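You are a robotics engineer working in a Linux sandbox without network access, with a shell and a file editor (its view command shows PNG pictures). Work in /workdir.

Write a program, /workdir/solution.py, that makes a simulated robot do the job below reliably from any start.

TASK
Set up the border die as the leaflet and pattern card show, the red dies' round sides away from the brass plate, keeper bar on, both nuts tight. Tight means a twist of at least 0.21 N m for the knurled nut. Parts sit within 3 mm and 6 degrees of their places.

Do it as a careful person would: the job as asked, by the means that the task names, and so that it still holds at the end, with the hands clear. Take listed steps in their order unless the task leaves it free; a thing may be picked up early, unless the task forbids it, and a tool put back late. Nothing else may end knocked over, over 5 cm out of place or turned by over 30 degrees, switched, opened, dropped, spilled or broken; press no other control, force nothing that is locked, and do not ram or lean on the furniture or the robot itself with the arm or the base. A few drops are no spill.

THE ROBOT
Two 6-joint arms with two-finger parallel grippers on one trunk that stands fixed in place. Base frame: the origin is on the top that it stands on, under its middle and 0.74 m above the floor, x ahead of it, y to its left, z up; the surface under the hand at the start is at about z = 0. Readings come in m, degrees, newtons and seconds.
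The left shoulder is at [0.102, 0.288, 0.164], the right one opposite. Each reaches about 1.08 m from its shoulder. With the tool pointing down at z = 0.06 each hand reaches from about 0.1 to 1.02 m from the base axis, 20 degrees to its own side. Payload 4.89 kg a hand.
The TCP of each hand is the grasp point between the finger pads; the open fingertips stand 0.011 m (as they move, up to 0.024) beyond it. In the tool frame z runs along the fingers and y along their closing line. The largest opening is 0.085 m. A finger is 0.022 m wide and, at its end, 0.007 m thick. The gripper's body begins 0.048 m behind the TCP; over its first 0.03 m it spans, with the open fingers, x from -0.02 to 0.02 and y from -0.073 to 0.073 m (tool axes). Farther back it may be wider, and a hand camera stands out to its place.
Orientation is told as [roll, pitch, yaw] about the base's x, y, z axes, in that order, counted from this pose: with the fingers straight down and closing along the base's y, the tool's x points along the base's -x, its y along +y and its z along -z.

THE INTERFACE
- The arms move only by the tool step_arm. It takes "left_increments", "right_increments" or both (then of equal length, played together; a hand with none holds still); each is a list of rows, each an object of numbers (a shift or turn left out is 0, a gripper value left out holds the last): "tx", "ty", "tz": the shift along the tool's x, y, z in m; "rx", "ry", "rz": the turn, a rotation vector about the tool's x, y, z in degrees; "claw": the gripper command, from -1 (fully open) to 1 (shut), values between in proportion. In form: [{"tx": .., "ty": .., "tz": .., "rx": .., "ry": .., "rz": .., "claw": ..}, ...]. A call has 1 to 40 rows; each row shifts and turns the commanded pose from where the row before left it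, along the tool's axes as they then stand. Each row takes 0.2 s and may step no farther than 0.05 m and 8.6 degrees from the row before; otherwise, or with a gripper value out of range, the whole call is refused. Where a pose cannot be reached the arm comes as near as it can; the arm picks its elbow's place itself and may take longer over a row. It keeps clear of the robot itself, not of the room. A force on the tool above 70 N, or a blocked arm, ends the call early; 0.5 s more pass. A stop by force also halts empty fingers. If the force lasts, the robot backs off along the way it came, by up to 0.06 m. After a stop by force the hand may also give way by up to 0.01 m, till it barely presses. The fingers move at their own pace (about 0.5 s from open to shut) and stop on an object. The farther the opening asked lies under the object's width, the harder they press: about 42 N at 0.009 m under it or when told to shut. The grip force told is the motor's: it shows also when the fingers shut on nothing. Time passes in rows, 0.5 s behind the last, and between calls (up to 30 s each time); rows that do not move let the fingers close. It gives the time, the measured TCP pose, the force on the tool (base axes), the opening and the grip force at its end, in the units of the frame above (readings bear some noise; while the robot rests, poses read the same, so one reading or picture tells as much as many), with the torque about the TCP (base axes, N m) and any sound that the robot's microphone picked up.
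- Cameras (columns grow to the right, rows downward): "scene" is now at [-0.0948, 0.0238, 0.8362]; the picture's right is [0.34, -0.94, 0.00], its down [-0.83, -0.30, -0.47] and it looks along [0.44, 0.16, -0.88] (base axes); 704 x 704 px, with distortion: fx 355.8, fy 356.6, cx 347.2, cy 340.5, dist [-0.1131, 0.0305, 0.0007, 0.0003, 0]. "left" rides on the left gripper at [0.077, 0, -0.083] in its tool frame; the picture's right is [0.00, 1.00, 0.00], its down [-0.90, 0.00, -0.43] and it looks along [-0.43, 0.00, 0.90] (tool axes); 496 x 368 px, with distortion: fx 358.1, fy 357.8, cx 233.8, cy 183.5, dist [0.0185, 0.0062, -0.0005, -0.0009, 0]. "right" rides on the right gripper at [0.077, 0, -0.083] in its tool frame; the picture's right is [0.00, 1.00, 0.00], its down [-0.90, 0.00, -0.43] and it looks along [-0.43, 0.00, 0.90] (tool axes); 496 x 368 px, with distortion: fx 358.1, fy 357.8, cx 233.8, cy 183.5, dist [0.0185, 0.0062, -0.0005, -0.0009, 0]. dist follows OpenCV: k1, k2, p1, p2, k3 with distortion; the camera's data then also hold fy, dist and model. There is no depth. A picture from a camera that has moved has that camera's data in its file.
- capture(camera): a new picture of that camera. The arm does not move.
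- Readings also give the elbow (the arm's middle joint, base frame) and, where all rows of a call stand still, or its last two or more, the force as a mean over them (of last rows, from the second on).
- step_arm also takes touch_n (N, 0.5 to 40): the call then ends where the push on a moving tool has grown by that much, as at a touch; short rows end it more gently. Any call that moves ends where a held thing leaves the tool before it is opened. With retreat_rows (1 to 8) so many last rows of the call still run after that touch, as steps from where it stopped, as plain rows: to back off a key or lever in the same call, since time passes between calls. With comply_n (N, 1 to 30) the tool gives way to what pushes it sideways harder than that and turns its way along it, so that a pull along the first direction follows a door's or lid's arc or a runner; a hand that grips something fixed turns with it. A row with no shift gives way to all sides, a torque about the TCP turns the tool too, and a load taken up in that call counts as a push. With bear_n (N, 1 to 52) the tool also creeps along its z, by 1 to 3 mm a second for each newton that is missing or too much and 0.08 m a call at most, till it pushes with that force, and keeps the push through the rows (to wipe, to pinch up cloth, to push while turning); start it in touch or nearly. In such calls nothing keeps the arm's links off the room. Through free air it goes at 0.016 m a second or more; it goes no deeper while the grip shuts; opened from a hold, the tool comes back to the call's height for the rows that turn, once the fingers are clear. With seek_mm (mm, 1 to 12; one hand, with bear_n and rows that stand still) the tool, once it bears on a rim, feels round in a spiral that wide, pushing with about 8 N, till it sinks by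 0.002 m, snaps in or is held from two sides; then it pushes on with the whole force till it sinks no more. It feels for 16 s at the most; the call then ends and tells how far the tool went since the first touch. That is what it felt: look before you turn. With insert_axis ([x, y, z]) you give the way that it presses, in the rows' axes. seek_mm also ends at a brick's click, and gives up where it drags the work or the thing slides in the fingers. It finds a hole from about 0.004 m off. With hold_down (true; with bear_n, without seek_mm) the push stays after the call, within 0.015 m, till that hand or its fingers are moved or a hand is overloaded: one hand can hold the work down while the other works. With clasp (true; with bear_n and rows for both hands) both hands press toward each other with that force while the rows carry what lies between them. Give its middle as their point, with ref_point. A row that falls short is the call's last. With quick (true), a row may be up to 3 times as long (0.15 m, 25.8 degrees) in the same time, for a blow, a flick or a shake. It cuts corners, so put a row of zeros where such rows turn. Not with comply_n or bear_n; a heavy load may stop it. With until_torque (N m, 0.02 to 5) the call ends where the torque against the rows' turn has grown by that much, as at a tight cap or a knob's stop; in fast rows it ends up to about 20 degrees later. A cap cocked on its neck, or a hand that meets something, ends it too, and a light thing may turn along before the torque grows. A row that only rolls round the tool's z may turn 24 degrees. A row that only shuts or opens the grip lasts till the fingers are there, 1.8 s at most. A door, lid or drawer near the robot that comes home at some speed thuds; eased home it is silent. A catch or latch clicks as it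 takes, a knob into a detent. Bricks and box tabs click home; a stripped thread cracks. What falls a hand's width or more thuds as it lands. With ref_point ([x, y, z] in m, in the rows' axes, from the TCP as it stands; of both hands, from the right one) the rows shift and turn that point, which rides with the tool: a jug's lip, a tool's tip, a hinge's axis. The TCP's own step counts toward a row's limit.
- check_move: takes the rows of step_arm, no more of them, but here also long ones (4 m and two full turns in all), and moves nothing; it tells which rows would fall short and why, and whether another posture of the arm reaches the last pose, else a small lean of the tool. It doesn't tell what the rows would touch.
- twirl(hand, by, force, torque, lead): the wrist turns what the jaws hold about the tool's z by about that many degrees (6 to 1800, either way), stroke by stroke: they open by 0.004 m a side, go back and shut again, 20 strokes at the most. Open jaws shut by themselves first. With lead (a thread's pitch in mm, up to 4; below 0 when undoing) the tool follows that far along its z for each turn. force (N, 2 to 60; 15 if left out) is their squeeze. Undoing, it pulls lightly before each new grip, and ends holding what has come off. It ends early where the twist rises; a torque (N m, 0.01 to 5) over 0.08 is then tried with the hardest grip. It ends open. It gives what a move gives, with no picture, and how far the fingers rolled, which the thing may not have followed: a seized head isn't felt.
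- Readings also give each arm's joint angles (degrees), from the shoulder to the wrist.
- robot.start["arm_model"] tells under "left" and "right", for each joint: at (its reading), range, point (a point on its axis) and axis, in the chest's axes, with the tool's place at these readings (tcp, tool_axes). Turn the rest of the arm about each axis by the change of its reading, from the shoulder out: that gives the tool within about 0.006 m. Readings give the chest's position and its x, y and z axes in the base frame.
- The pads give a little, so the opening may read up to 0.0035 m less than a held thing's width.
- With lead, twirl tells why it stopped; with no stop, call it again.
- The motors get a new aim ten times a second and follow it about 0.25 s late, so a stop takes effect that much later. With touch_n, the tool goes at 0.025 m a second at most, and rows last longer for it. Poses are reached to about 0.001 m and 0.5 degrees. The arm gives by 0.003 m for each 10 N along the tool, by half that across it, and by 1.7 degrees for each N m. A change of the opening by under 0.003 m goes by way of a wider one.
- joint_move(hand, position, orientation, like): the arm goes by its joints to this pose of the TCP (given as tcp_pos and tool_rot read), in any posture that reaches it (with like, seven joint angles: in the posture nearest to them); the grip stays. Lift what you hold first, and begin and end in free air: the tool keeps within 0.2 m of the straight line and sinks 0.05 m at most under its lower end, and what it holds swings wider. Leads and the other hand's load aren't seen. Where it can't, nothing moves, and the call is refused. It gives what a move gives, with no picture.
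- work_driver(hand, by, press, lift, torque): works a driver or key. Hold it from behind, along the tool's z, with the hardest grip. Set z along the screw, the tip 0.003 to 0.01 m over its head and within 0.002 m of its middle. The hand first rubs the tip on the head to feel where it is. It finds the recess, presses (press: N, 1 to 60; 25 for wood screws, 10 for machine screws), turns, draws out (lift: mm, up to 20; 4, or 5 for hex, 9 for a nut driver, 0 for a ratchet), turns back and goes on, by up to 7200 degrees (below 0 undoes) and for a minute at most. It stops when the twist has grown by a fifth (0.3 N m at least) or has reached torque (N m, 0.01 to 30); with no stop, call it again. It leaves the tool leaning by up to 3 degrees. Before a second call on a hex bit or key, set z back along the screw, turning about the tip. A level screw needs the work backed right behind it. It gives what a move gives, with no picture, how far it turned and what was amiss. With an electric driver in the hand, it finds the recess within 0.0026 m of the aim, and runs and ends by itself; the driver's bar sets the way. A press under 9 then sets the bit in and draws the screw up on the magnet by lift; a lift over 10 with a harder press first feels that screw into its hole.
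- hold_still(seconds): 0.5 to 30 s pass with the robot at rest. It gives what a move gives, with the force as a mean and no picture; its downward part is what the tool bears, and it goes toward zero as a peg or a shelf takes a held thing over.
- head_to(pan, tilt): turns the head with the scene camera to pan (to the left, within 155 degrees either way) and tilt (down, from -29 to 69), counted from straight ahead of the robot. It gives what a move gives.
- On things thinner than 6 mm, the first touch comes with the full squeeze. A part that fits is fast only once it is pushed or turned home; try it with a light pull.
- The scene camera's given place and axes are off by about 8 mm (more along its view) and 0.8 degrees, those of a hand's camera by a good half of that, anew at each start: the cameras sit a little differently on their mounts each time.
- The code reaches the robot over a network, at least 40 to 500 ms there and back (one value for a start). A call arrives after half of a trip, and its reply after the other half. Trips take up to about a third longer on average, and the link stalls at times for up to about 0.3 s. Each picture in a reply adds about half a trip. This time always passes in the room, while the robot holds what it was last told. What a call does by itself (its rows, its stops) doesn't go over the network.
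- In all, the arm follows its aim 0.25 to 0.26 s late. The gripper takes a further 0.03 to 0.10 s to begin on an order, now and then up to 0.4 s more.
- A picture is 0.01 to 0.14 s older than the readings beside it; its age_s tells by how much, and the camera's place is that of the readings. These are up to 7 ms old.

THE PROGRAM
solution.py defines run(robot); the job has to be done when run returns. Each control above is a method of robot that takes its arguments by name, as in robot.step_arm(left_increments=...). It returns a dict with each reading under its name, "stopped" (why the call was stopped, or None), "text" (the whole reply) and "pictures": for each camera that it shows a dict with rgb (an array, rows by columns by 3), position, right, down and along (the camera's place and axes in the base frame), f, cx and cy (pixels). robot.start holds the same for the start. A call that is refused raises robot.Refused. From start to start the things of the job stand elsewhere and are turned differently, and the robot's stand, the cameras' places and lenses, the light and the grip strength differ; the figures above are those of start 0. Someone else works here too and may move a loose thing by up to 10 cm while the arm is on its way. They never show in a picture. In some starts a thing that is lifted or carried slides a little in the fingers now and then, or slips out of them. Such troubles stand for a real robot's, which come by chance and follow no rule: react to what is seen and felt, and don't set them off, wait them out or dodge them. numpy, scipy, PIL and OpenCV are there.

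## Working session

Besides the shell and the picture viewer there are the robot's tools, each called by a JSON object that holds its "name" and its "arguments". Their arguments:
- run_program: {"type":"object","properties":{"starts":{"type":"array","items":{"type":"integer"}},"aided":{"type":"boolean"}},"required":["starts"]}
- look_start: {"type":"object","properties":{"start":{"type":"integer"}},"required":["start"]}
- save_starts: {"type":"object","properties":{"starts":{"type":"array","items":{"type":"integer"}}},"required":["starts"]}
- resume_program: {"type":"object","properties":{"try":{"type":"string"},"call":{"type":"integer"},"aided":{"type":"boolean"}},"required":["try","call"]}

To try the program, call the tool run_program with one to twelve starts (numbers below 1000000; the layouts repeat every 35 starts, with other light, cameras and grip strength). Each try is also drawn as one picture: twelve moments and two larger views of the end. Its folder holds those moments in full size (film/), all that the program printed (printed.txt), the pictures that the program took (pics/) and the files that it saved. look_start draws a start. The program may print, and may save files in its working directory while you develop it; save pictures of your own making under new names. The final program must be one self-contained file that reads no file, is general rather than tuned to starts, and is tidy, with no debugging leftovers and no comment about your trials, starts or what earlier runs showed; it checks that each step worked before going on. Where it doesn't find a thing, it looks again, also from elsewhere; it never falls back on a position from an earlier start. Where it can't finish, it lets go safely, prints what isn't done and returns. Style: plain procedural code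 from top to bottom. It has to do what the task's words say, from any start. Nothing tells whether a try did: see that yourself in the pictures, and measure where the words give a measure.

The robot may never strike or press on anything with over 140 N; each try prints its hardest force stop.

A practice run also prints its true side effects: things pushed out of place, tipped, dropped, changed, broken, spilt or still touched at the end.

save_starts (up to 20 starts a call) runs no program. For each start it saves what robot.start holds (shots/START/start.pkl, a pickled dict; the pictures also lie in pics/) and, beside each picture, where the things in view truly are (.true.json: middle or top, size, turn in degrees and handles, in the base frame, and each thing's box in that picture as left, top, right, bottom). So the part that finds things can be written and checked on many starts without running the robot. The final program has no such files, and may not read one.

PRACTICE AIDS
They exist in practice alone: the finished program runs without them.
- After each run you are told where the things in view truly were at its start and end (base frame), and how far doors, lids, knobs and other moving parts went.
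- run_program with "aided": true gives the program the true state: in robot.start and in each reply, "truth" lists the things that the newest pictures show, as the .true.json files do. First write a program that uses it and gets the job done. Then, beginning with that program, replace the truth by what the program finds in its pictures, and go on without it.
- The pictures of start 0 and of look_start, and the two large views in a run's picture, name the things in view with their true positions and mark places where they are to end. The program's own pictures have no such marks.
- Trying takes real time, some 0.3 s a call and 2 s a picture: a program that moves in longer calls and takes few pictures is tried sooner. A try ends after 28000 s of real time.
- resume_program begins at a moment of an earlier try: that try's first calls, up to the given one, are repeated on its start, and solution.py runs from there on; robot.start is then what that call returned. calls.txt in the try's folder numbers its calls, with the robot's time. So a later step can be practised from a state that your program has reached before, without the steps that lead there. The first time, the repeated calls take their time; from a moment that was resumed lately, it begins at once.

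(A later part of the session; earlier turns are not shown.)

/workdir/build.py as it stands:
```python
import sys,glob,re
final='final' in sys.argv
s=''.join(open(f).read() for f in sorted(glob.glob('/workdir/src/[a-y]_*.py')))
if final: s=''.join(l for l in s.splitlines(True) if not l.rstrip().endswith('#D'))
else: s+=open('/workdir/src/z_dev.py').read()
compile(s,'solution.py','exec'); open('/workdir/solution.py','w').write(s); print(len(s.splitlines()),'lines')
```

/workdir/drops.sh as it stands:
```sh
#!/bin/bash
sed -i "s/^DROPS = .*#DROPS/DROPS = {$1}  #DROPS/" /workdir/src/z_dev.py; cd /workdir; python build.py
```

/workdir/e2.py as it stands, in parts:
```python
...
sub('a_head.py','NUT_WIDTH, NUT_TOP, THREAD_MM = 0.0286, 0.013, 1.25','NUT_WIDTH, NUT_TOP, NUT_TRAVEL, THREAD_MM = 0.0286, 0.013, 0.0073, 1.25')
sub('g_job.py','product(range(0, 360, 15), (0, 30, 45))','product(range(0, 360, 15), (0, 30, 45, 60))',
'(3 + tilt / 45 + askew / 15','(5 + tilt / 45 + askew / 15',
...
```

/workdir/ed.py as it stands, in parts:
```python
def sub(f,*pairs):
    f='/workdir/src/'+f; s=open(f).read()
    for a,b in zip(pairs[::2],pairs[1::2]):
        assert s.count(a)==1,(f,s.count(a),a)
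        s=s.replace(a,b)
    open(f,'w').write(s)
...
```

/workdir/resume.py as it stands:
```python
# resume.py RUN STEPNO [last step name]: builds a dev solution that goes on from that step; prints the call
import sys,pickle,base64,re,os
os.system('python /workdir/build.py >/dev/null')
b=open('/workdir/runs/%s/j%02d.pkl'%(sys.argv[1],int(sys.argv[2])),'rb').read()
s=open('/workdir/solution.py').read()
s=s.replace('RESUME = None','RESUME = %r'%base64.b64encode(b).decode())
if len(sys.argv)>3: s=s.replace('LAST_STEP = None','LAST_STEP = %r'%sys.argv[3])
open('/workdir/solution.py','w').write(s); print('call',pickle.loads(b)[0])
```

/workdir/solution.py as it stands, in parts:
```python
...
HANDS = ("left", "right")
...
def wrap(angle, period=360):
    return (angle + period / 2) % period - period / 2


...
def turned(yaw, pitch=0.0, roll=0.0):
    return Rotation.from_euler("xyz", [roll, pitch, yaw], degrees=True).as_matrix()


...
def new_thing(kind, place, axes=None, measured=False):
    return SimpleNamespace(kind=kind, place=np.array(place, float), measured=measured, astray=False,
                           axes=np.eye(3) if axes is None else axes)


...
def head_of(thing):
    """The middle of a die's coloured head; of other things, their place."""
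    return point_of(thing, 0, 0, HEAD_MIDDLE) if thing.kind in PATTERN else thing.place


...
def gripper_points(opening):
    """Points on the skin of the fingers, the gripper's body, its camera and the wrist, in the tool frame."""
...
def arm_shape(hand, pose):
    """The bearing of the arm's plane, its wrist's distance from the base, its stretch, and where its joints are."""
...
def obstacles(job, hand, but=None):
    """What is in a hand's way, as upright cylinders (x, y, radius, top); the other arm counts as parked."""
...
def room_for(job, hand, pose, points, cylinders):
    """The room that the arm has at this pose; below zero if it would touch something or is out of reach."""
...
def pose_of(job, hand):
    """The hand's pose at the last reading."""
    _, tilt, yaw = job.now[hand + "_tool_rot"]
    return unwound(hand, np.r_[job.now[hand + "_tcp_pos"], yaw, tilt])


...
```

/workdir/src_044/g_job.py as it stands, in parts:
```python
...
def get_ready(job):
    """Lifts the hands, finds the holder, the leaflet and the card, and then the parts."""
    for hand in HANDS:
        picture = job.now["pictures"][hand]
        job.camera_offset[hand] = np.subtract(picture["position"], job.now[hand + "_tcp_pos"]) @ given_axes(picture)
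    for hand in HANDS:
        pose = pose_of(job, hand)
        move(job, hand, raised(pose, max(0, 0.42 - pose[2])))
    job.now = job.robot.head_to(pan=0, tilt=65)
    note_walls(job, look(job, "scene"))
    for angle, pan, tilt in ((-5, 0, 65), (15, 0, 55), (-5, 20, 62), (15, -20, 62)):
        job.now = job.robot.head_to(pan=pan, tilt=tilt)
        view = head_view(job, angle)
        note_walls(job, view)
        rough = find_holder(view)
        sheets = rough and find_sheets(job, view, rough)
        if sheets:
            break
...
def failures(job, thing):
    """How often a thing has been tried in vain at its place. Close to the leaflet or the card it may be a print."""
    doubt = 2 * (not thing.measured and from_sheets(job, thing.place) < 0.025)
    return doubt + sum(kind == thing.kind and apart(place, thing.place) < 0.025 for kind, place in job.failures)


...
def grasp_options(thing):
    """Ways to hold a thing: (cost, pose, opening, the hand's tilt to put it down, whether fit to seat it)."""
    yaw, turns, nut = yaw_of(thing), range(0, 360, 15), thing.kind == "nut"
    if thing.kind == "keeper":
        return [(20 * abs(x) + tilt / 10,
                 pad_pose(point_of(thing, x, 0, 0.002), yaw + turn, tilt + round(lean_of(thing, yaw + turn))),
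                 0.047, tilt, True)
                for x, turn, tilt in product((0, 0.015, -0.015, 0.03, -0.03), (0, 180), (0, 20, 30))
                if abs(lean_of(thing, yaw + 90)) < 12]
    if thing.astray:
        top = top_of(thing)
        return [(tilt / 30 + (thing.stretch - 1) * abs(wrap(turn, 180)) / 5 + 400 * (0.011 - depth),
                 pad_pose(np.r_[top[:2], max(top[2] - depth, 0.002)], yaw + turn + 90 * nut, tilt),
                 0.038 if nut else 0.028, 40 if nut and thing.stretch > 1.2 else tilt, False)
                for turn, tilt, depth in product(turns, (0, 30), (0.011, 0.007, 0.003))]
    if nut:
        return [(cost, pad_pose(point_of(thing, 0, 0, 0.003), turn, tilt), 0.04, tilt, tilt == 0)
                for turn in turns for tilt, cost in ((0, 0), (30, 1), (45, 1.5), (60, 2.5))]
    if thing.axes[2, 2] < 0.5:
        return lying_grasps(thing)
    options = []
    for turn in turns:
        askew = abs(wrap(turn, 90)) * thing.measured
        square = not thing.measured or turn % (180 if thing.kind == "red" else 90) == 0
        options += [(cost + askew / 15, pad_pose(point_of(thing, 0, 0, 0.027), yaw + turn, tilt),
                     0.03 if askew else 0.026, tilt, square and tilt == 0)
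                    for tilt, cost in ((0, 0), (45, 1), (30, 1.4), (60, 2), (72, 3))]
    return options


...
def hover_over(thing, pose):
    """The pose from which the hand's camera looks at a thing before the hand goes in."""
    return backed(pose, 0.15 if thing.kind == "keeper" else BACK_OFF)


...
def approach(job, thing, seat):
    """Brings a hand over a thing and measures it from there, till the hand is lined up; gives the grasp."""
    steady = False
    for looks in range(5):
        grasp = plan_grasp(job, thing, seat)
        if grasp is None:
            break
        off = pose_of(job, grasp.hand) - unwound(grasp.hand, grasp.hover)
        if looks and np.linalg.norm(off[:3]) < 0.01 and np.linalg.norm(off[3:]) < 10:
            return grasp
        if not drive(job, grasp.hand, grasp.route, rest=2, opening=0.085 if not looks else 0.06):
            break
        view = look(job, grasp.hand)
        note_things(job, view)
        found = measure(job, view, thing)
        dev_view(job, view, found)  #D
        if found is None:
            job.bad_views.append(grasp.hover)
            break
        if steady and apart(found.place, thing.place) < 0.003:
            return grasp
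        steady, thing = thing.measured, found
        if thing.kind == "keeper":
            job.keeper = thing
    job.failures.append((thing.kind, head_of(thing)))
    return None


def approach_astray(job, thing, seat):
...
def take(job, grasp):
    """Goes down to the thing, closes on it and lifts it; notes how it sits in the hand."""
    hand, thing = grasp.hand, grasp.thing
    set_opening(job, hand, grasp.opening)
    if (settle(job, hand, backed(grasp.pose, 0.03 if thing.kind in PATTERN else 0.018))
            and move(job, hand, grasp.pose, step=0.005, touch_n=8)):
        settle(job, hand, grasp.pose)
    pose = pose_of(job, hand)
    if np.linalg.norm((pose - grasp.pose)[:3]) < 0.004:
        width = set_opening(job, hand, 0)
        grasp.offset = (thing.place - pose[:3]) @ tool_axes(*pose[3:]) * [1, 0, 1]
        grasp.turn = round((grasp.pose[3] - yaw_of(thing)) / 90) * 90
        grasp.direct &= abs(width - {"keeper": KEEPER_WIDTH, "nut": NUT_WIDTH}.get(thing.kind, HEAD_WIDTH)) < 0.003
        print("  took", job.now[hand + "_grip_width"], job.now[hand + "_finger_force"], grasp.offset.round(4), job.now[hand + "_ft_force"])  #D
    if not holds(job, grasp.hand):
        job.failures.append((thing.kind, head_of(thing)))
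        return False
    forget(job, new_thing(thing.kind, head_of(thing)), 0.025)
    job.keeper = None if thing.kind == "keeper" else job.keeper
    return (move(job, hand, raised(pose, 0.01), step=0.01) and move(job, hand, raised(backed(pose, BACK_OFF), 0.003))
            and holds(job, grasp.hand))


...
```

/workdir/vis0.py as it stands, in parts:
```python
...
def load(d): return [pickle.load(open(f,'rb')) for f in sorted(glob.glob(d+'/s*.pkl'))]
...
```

View /workdir/runs/044_start116/film.png

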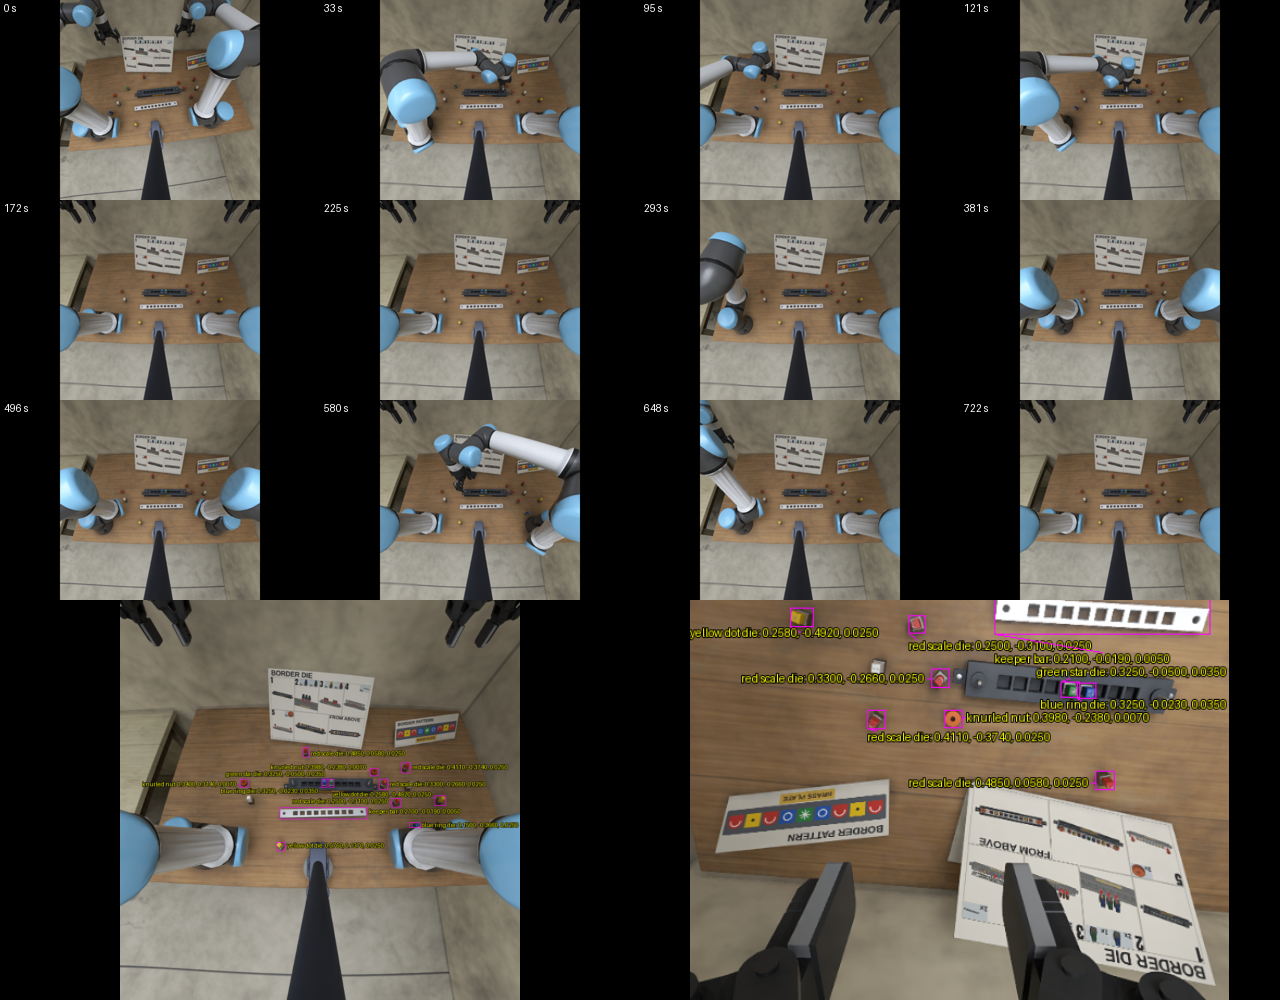

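```bash
cd /workdir && awk '$1>=286 && $1<=304' runs/045_start116/log.txt | cut -c1-420; echo; awk '$1>=388 && $1<=398' runs/045_start116/log.txt | cut -c1-420; echo; for r in 022 023 024; do echo "# $r"; grep -A14 "blue die for pocket 6" runs/${r}_start11/dev.txt | grep -v "  keeper\|stand/lie\|arc \[" | cut -c1-120; done
```

```text
287 step_arm right t=300.5 [0.4077, -0.0105, 0.2522] [-0.2, 15.1, 49.8] F[-0.2, -0.1, 0.5] M[0.0, 0.0, 0.0] w=0.0851 g=0.1 {'right_increments': 11} None | 
289 check right hand would fall short: row 3 (row 3: the arm would meet the robot's body; short by 0.01 m and 0.0 degrees; no clear posture 
291 step_arm right t=305.3 [0.212, -0.3305, 0.1133] [0.3, 45.1, 30.3] F[-0.5, 0.3, 0.7] M[0.02, 0.01, -0.01] w=0.0851 g=0.0 {'right_increments': 13} None | 
294 step_arm right t=307.7 [0.212, -0.3304, 0.1133] [0.3, 45.0, 30.3] F[-0.2, 0.5, 0.7] M[0.0, -0.01, 0.01] w=0.0255 g=0.0 {'right_increments': 1} None | 
295 step_arm right t=310.7 [0.1753, -0.3478, 0.0713] [-0.4, 45.2, 34.2] F[0.4, -0.8, -0.3] M[-0.02, 0.02, -0.01] w=0.0255 g=0.0 {'right_increments': 6, 'touch_n': 10} None | 
296 step_arm right t=311.6 [0.1756, -0.3481, 0.0736] [0.3, 44.9, 34.7] F[0.9, 0.2, 1.0] M[0.0, 0.0, -0.03] w=0.0255 g=0.2 {'right_increments': 1, 'touch_n': 10} None | 
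297 step_arm right t=312.5 [0.1754, -0.3488, 0.0732] [0.2, 44.9, 34.1] F[-0.8, -0.3, -0.3] M[0.0, 0.01, 0.01] w=0.0255 g=0.0 {'right_increments': 1, 'touch_n': 10} None | 
298 step_arm right t=314.0 [0.1674, -0.3554, 0.0626] [-0.3, 45.2, 34.2] F[-0.4, 0.2, -0.7] M[0.02, -0.01, -0.02] w=0.0255 g=0.1 {'right_increments': 6, 'touch_n': 8} None | 
299 step_arm right t=314.9 [0.1674, -0.3554, 0.0627] [-0.4, 45.2, 34.3] F[1.1, 1.1, 0.4] M[-0.03, 0.0, 0.01] w=0.0255 g=0.0 {'right_increments': 2, 'touch_n': 10} None | 
300 step_arm right t=315.8 [0.1674, -0.3554, 0.0627] [-0.3, 45.2, 34.3] F[0.1, 0.2, 0.3] M[0.0, 0.04, 0.05] w=0.0255 g=0.0 {'right_increments': 2, 'touch_n': 10} None | 
301 step_arm right t=316.6 [0.1674, -0.3554, 0.0627] [-0.3, 45.2, 34.3] F[-0.5, -0.4, -0.2] M[0.0, 0.01, 0.02] w=0.0255 g=0.0 {'right_increments': 2, 'touch_n': 10} None | 
302 step_arm right t=317.5 [0.1674, -0.3554, 0.0627] [-0.3, 45.2, 34.3] F[-1.0, 0.1, 0.4] M[0.0, 0.0, 0.0] w=0.0255 g=0.0 {'right_increments': 2, 'touch_n': 10} None | 
303 step_arm right t=318.4 [0.1674, -0.3553, 0.0627] [-0.3, 45.2, 34.3] F[-0.5, 0.5, -0.4] M[0.0, 0.01, -0.02] w=0.0255 g=0.0 {'right_increments': 1} None | 
304 step_arm right t=320.1 [0.2175, -0.32, 0.124] [0.0, 44.8, 34.2] F[-0.6, -0.6, -0.8] M[-0.01, 0.01, 0.01] w=0.0255 g=0.0 {'right_increments': 5} None | 

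388 step_arm right t=418.6 [0.2087, -0.3301, 0.1144] [0.3, 44.8, 30.4] F[0.6, -0.3, -0.1] M[0.02, -0.01, 0.03] w=0.0855 g=0.0 {'right_increments': 13} None | 
391 step_arm right t=420.9 [0.2088, -0.3301, 0.1144] [0.3, 44.8, 30.4] F[-0.1, 0.0, 1.1] M[0.01, -0.03, -0.02] w=0.0263 g=0.0 {'right_increments': 1} None | 
392 step_arm right t=423.8 [0.1768, -0.3484, 0.0711] [0.0, 45.2, 34.8] F[0.7, -0.6, -0.2] M[0.01, 0.0, 0.04] w=0.0263 g=0.1 {'right_increments': 6, 'touch_n': 10} None | 
393 step_arm right t=424.7 [0.1759, -0.3487, 0.073] [0.0, 45.2, 34.8] F[-0.1, -0.6, 0.2] M[0.01, -0.01, -0.02] w=0.0263 g=0.1 {'right_increments': 1, 'touch_n': 10} None | 
394 step_arm right t=425.6 [0.1756, -0.3476, 0.0733] [0.1, 44.5, 34.9] F[-0.9, 0.5, 0.5] M[-0.01, -0.02, -0.02] w=0.0263 g=0.0 {'right_increments': 1, 'touch_n': 10} None | 
395 step_arm right t=426.5 [0.1769, -0.3474, 0.0729] [0.0, 45.2, 35.3] F[-0.3, 0.0, -0.1] M[0.02, 0.01, -0.02] w=0.0263 g=0.2 {'right_increments': 1, 'touch_n': 10} None | 
396 step_arm right t=428.2 [0.1667, -0.3538, 0.0614] [0.1, 45.2, 34.8] F[-0.8, 0.2, 0.3] M[-0.01, -0.01, 0.02] w=0.0263 g=0.0 {'right_increments': 7, 'touch_n': 8} None | 
397 step_arm right t=429.1 [0.1667, -0.3538, 0.0615] [0.1, 45.2, 34.8] F[0.0, 0.5, 0.0] M[0.0, 0.01, -0.03] w=0.0263 g=0.0 {'right_increments': 2, 'touch_n': 10} None | 
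398 step_arm right t=430.0 [0.1667, -0.3538, 0.0615] [0.1, 45.2, 34.8] F[0.7, 0.3, -0.1] M[-0.01, 0.01, -0.01] w=0.0263 g=0.0 {'right_increments': 2, 'touch_n': 10} None | 

# 022
== blue die for pocket 6 222.9
search blue
  plan blue right [ 0.162 -0.367  0.052 15.    45.   ] 2.63 False True
   measured blue [ 0.1504 -0.3658 -0.    ] 34.3 up 1.0 q 0.54
   vs truth #211 [ 0.4  0.2 -0. ] yaw 0.3 tilt 0
  plan blue right [ 0.158 -0.361  0.052 34.268 45.   ] 2.63 False True
   measured blue [ 0.1504 -0.3656 -0.    ] 34.0 up 1.0 q 0.59
   vs truth #214 [ 0.4  0.4 -0. ] yaw 0.0 tilt 0
  plan blue right [ 0.158 -0.361  0.052 34.009 45.   ] 2.57 False False
  plan blue right [  0.159  -0.363   0.052 379.009  45.   ] 3.6 False False
  plan blue right [ 0.156 -0.359  0.052 49.009 45.   ] 3.63 False False
  plan blue right [  0.16   -0.365   0.052 364.009  45.   ] 5.3 False False
  plan blue right [ 0.154 -0.357  0.052 64.009 45.   ] 5.73 False False
--
Stopped, as the blue die for pocket 6 could not be put in. Not done: blue die for pocket 6, yellow die for pocket 2, yel
# 023
# 024
== blue die for pocket 6 154.6
search blue
  plan blue right [ 0.162 -0.367  0.052 15.    45.   ] 2.63 False False
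  plan blue right [ 0.161 -0.365  0.052 30.    45.   ] 2.69 False True
   measured blue [ 0.1501 -0.3656  0.    ] 34.0 up 1.0 q 0.62
   vs truth #151 [0.1 0.4 0. ] yaw -0.0 tilt 0
  plan blue right [ 0.158 -0.36   0.052 33.964 45.   ] 2.59 False True
   measured blue [ 0.1506 -0.3656  0.    ] 35.7 up 1.0 q 0.61
   vs truth #154 [0.6 0.4 0. ] yaw 1.7 tilt 0
  plan blue right [ 0.158 -0.36   0.052 35.654 45.   ] 2.58 False False
  plan blue right [  0.159  -0.362   0.052 380.654  45.   ] 3.6 False False
  plan blue right [ 0.156 -0.358  0.052 50.654 45.   ] 3.71 False False
  plan blue right [  0.16   -0.365   0.052 365.654  45.   ] 5.14 False Falsegrep: runs/023_start11/dev.txt: No such file or directory
```

```bash
cd /workdir && python - <<'E'
from ed import sub
sub('g_job.py',
'''for tilt, cost in ((0, 0), (45, 1), (30, 1.4), (60, 2), (72, 3))]''',
'''for tilt, cost in ((0, 0), (45, 1), (30, 1.4), (60, 2), (72, 3), (-20, 2), (-35, 2.5))]''',
'''for turn in turns for tilt, cost in ((0, 0), (30, 1), (45, 1.5), (60, 2.5))]''',
'''for turn in turns for tilt, cost in ((0, 0), (30, 1), (45, 1.5), (60, 2.5), (-20, 2), (-35, 2.5))]''',
'''    """Goes down to the thing, closes on it and lifts it; notes how it sits in the hand."""
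''','''    """Goes down to the thing, closes on it and lifts it; notes how it sits in the hand.

    Close to the robot the arm may stay a little short. After several vain tries that has to do.
    """
''',
'''    pose = pose_of(job, hand)
    if np.linalg.norm((pose - grasp.pose)[:3]) < 0.004:
''','''    pose = pose_of(job, hand)
    short = np.linalg.norm((pose - grasp.pose)[:3])
    if short < 0.004 or short < 0.016 and failures(job, thing) > 3 and not job.now["stopped"]:
''',
'''        job.failures.append((thing.kind, head_of(thing)))
        return False
''','''        job.failures.append((thing.kind, head_of(thing)))
        job.bad_views.append(grasp.hover)
        return False
''')
E
python resume.py 045_start116 2 "blue die for pocket 6"; python - <<'E'
import pickle,sys,time
sys.path.insert(0,'/workdir')
from solution import *
n,st=pickle.load(open('/workdir/runs/045_start116/j02.pkl','rb'))
job=SimpleNamespace(**st)
thing=new_thing('blue',[0.1505,-0.3657,0],turned(34),True)
for hand in HANDS:
    cyl=obstacles(job,hand,thing)
    for cost,pose,opening,upright,square in grasp_options(thing):
        arm=arm_shape(hand,pose); pts=gripper_points(opening)
        if abs(wrap(pose[3]-arm.plane))>168: continue
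        room=min(room_for(job,hand,e,pts,cyl) for e in (pose,hover_over(thing,pose)))
        if room>0 and (pose[4]<0 or hand=='left'): print(hand,pose.round(3),round(cost,2),round(room,3),round(arm.stretch,2),round(wrap(pose[3]-arm.plane)))
E
```

```text
call 107
left [ 0.158 -0.361  0.052 34.    45.   ] 1.0 0.015 0.62 94
left [ 0.157 -0.359  0.052 49.    45.   ] 2.0 0.005 0.58 110
left [  0.155  -0.367   0.053 169.    -35.   ] 5.5 0.002 0.75 -126
left [  0.148  -0.366   0.053 184.    -20.   ] 4.0 0.003 0.7 -108
left [  0.155  -0.365   0.053 184.    -35.   ] 4.5 0.005 0.71 -112
left [  0.148  -0.366   0.053 199.    -20.   ] 3.0 0.008 0.68 -93
left [  0.155  -0.364   0.053 199.    -35.   ] 3.5 0.004 0.67 -98
left [  0.154  -0.363   0.053 214.    -35.   ] 2.5 0.004 0.63 -83
left [  0.16   -0.365   0.052 364.     45.   ] 3.0 0.007 0.72 65
left [  0.166  -0.365   0.049 364.     60.   ] 4.0 0.012 0.75 63
left [  0.159  -0.363   0.052 379.     45.   ] 2.0 0.013 0.67 79
left [  0.165  -0.361   0.049 379.     60.   ] 3.0 0.003 0.67 76
right [  0.155  -0.368   0.053 154.    -35.   ] 4.5 0.0 0.17 -166
right [  0.155  -0.367   0.053 169.    -35.   ] 5.5 0.002 0.18 -163
right [  0.155  -0.365   0.053 184.    -35.   ] 4.5 0.005 0.18 -158
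right [  0.155  -0.364   0.053 199.    -35.   ] 3.5 0.004 0.19 -153
right [  0.154  -0.363   0.053 214.    -35.   ] 2.5 0.004 0.19 -146
right [  0.154  -0.362   0.053 229.    -35.   ] 3.5 0.008 0.18 -140
right [  0.153  -0.361   0.053 244.    -35.   ] 4.5 0.004 0.17 -132
right [  0.151  -0.361   0.053 259.    -35.   ] 5.5 0.002 0.15 -124
```

{"name": "resume_program", "arguments": {"try": "045_start116", "call": 107, "aided": true}}

```text
start 116: the program ran to its end; ended at 437 s after 254 calls; force stops 0; side effects: none; picture: runs/046_start116/film.png
truly, at the start (base frame, m): red scale die middle [0.485, 0.058, 0.025], turned -75.0 degrees; red scale die middle [0.33, -0.266, 0.025], turned 52.0 degrees; blue ring die middle [0.188, 0.333, 0.025], turned 160.0 degrees; green star die middle [0.384, 0.2, 0.025], turned -64.0 degrees; red scale die middle [0.411, -0.374, 0.025], turned -120.0 degrees; yellow dot die middle [0.076, 0.137, 0.025], turned 57.0 degrees; red scale die middle [0.25, -0.31, 0.025], turned -158.0 degrees; keeper bar middle [0.21, -0.019, 0.005], turned -88.0 degrees; knurled nut middle [0.34, 0.314, 0.007], turned 51.0 degrees; knurled nut middle [0.398, -0.238, 0.007], turned -142.0 degrees; pattern card middle [0.602, -0.497, 0.05], turned -78.0 degrees; die leaflet middle [0.638, 0.003, 0.133], turned -98.0 degrees; white line die middle [0.32, -0.37, 0.025], turned -96.0 degrees; white line die middle [0.255, 0.27, 0.025], turned 7.0 degrees
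truly, at the end (base frame, m): red scale die middle [0.485, 0.058, 0.025], turned -75.0 degrees; yellow dot die middle [0.258, -0.492, 0.025], turned 72.0 degrees; red scale die middle [0.33, -0.266, 0.025], turned 52.0 degrees; blue ring die middle [0.325, -0.023, 0.035], turned 90.0 degrees; green star die middle [0.325, -0.05, 0.035], turned 0.0 degrees; blue ring die middle [0.325, -0.077, 0.035], turned -90.0 degrees; red scale die middle [0.411, -0.374, 0.025], turned -120.0 degrees; yellow dot die middle [0.076, 0.137, 0.025], turned 57.0 degrees; red scale die middle [0.249, -0.31, 0.025], turned -158.0 degrees; keeper bar middle [0.21, -0.019, 0.005], turned -88.0 degrees; knurled nut middle [0.34, 0.314, 0.007], turned 51.0 degrees; knurled nut middle [0.398, -0.238, 0.007], turned -142.0 degrees
calls 254 cpu 28 ['Stopped: enough. Not done: yellow die for pocket 2, yellow die for pocket 8, red die for p']
```

```bash
cd /workdir && cp final_044.py solution.py; grep -v "  keeper\|stand/lie\|arc \[" runs/046_start116/dev.txt | cut -c1-150 | awk '/False$/{n++; next} {if(n) print "   (" n " refused)"; n=0; print}' | head -60; grep " check " runs/046_start116/log.txt | cut -c1-170 | head -12
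```

```text
== blue die for pocket 6 164.4
search blue
   (1 refused)
  plan blue right [ 0.16  -0.364  0.052 30.    45.   ] 2.78 False True
   measured blue [ 0.1508 -0.3654  0.0001] 34.2 up 1.0 q 0.64
   vs truth #54 [0.8 0.6 0.1] yaw 0.2 tilt 0
  plan blue right [ 0.158 -0.36   0.052 34.206 45.   ] 2.59 False True
A part (blue) was missed or has slipped; looking where it lies.
search blue
   upended? [ 0.142 -0.349  0.008] [ 0.151 -0.361  0.05 ] 0.46 21 7.0 0.15 0.5 0.9
   upended? [ 0.135 -0.335  0.008] [ 0.143 -0.349  0.05 ] 0.23 14 -1.4 0.0 1.0 0.38
   upended? [ 0.139 -0.372  0.008] [ 0.149 -0.367  0.05 ] 0.37 17 4.9 0.48 0.0 1.3
   upended? [ 0.133 -0.376  0.008] [ 0.135 -0.37   0.05 ] 0.38 23 1.4 0.0 0.0 0.89
   (15 refused)
  plan blue right [ 0.165 -0.361  0.049 15.    60.   ] 5.0 False True
   measured blue [ 0.151  -0.3655  0.0001] 34.1 up 1.0 q 0.74
   vs truth #167 [1.  0.5 0.1] yaw 0.1 tilt 0
   (2 refused)
  plan blue right [ 0.159 -0.36   0.052 34.07  45.   ] 5.63 False True
   measured blue [ 0.1507 -0.3655  0.0001] 34.4 up 1.0 q 0.68
   vs truth #172 [0.7 0.5 0.1] yaw 0.4 tilt 0
   (24 refused)
  plan blue right [  0.165  -0.36    0.049 379.375  60.   ] 8.91 False True
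   measured blue [ 0.151  -0.3656  0.0001] 34.0 up 1.0 q 0.68
   vs truth #205 [1.  0.4 0.1] yaw -0.0 tilt 0
  took 0.0138 34.3 [-0.0352  0.      0.0395] [-0.8, 1.2, 1.0]
  lowered 0.3 [ 0.1 -0.5  0.3  0.4  0.1] True [0.6, 0.1, 0.0]
  plan blue right [ 0.14  -0.12   0.051 30.     0.   ] 0.08 True True
   measured blue [ 0.1395 -0.12    0.0001] 18.1 up 1.0 q 0.71
   vs truth #229 [0.5 0.  0.1] yaw 0.1 tilt 0
  plan blue right [ 0.139 -0.12   0.051 18.149  0.   ] 0.11 True True
   measured blue [ 0.1393 -0.1198  0.0001] 19.4 up 1.0 q 0.75
   vs truth #232 [0.3 0.2 0.1] yaw 1.4 tilt 0
  plan blue right [ 0.139 -0.12   0.051 19.37   0.   ] 0.08 True True
  took 0.0137 33.3 [0.0002 0.     0.0508] [-0.4, 0.8, 0.7]
  hold [0.3 0.  0.3] -0.0 q 0.65 0.8 26 32 0.0137
   vs truth #243 [ 0.3  0.3 -0.4] yaw 0.1 tilt 0
   true slide [ 0.6  0.3 -0.2] tilt 0
  lowered 0.1 [-0.6 -0.1  0.1  0.1  0.2] True [1.4, 0.0, 1.1]
  shows 0.71
Traceback (most recent call last):
  File "solution.py", line 1688, in run
    fit_part(job, *step)
    ~~~~~~~~^^^^^^^^^^^^
  File "solution.py", line 1834, in fit_part
    raise RuntimeError("enough")
RuntimeError: enough
Stopped: enough. Not done: yellow die for pocket 2, yellow die for pocket 8, red die for pocket 3, red die for pocket 7, red die for pocket 1, red die
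51 check right hand would fall short: row 3 (row 3: the arm would meet the robot's body; short by 0.005 m and 0.0 degrees; no clear posture
150 check right hand would fall short: row 3 (row 3: the arm would meet the robot's body; short by 0.026 m and 0.0 degrees; no clear posture
151 check right hand would fall short: row 4 (row 4: the arm would meet the robot's body; short by 0.024 m and 0.0 degrees; no clear posture
152 check right hand would fall short: row 3 (row 3: the arm would meet the robot's body; short by 0.014 m and 0.0 degrees; no clear posture
153 check right hand would fall short: row 4 (row 4: the arm would meet the robot's body; short by 0.012 m and 0.0 degrees; no clear posture
154 check right hand would fall short: row 3 (row 3: the arm would meet the robot's body; short by 0.029 m and 0.0 degrees; no clear posture
155 check right hand would fall short: row 3 (row 3: the arm would meet the robot's body; short by 0.041 m and 0.0 degrees; no clear posture
156 check right hand would fall short: row 4 (row 4: the arm would meet the robot's body; short by 0.028 m and 0.0 degrees; no clear posture
157 check right hand would fall short: row 3 (row 3: the arm would meet the robot's body; short by 0.045 m and 0.0 degrees; no clear posture
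158 check right hand would fall short: row 4 (row 4: the arm would meet the robot's body; short by 0.038 m and 0.0 degrees; no clear posture
159 check right hand would fall short: row 4 (row 4: the arm would meet the robot's body; short by 0.047 m and 0.0 degrees; no clear posture
160 check right hand would fall short: row 4 (row 4: the arm would meet the robot's body; short by 0.05 m and 0.0 degrees; no clear posture 
```

```bash
cd /workdir && ./drops.sh "" ; python build.py final && awk 'length>120' solution.py | wc -l && grep -c "#D\|dev_" solution.py; wc -l solution.py; cp solution.py final_047.py; rm -rf src_047; cp -r src src_047; diff final_044.py final_047.py
```

```text
1844 lines
1659 lines
0
0
1659 solution.py
1132c1132
<                 for turn in turns for tilt, cost in ((0, 0), (30, 1), (45, 1.5), (60, 2.5))]
---
>                 for turn in turns for tilt, cost in ((0, 0), (30, 1), (45, 1.5), (60, 2.5), (-20, 2), (-35, 2.5))]
1141c1141
<                     for tilt, cost in ((0, 0), (45, 1), (30, 1.4), (60, 2), (72, 3))]
---
>                     for tilt, cost in ((0, 0), (45, 1), (30, 1.4), (60, 2), (72, 3), (-20, 2), (-35, 2.5))]
1307c1307,1310
<     """Goes down to the thing, closes on it and lifts it; notes how it sits in the hand."""
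---
>     """Goes down to the thing, closes on it and lifts it; notes how it sits in the hand.
> 
>     Close to the robot the arm may stay a little short. After several vain tries that has to do.
>     """
1314c1317,1318
<     if np.linalg.norm((pose - grasp.pose)[:3]) < 0.004:
---
>     short = np.linalg.norm((pose - grasp.pose)[:3])
>     if short < 0.004 or short < 0.016 and failures(job, thing) > 3 and not job.now["stopped"]:
1320a1325
>         job.bad_views.append(grasp.hover)
```

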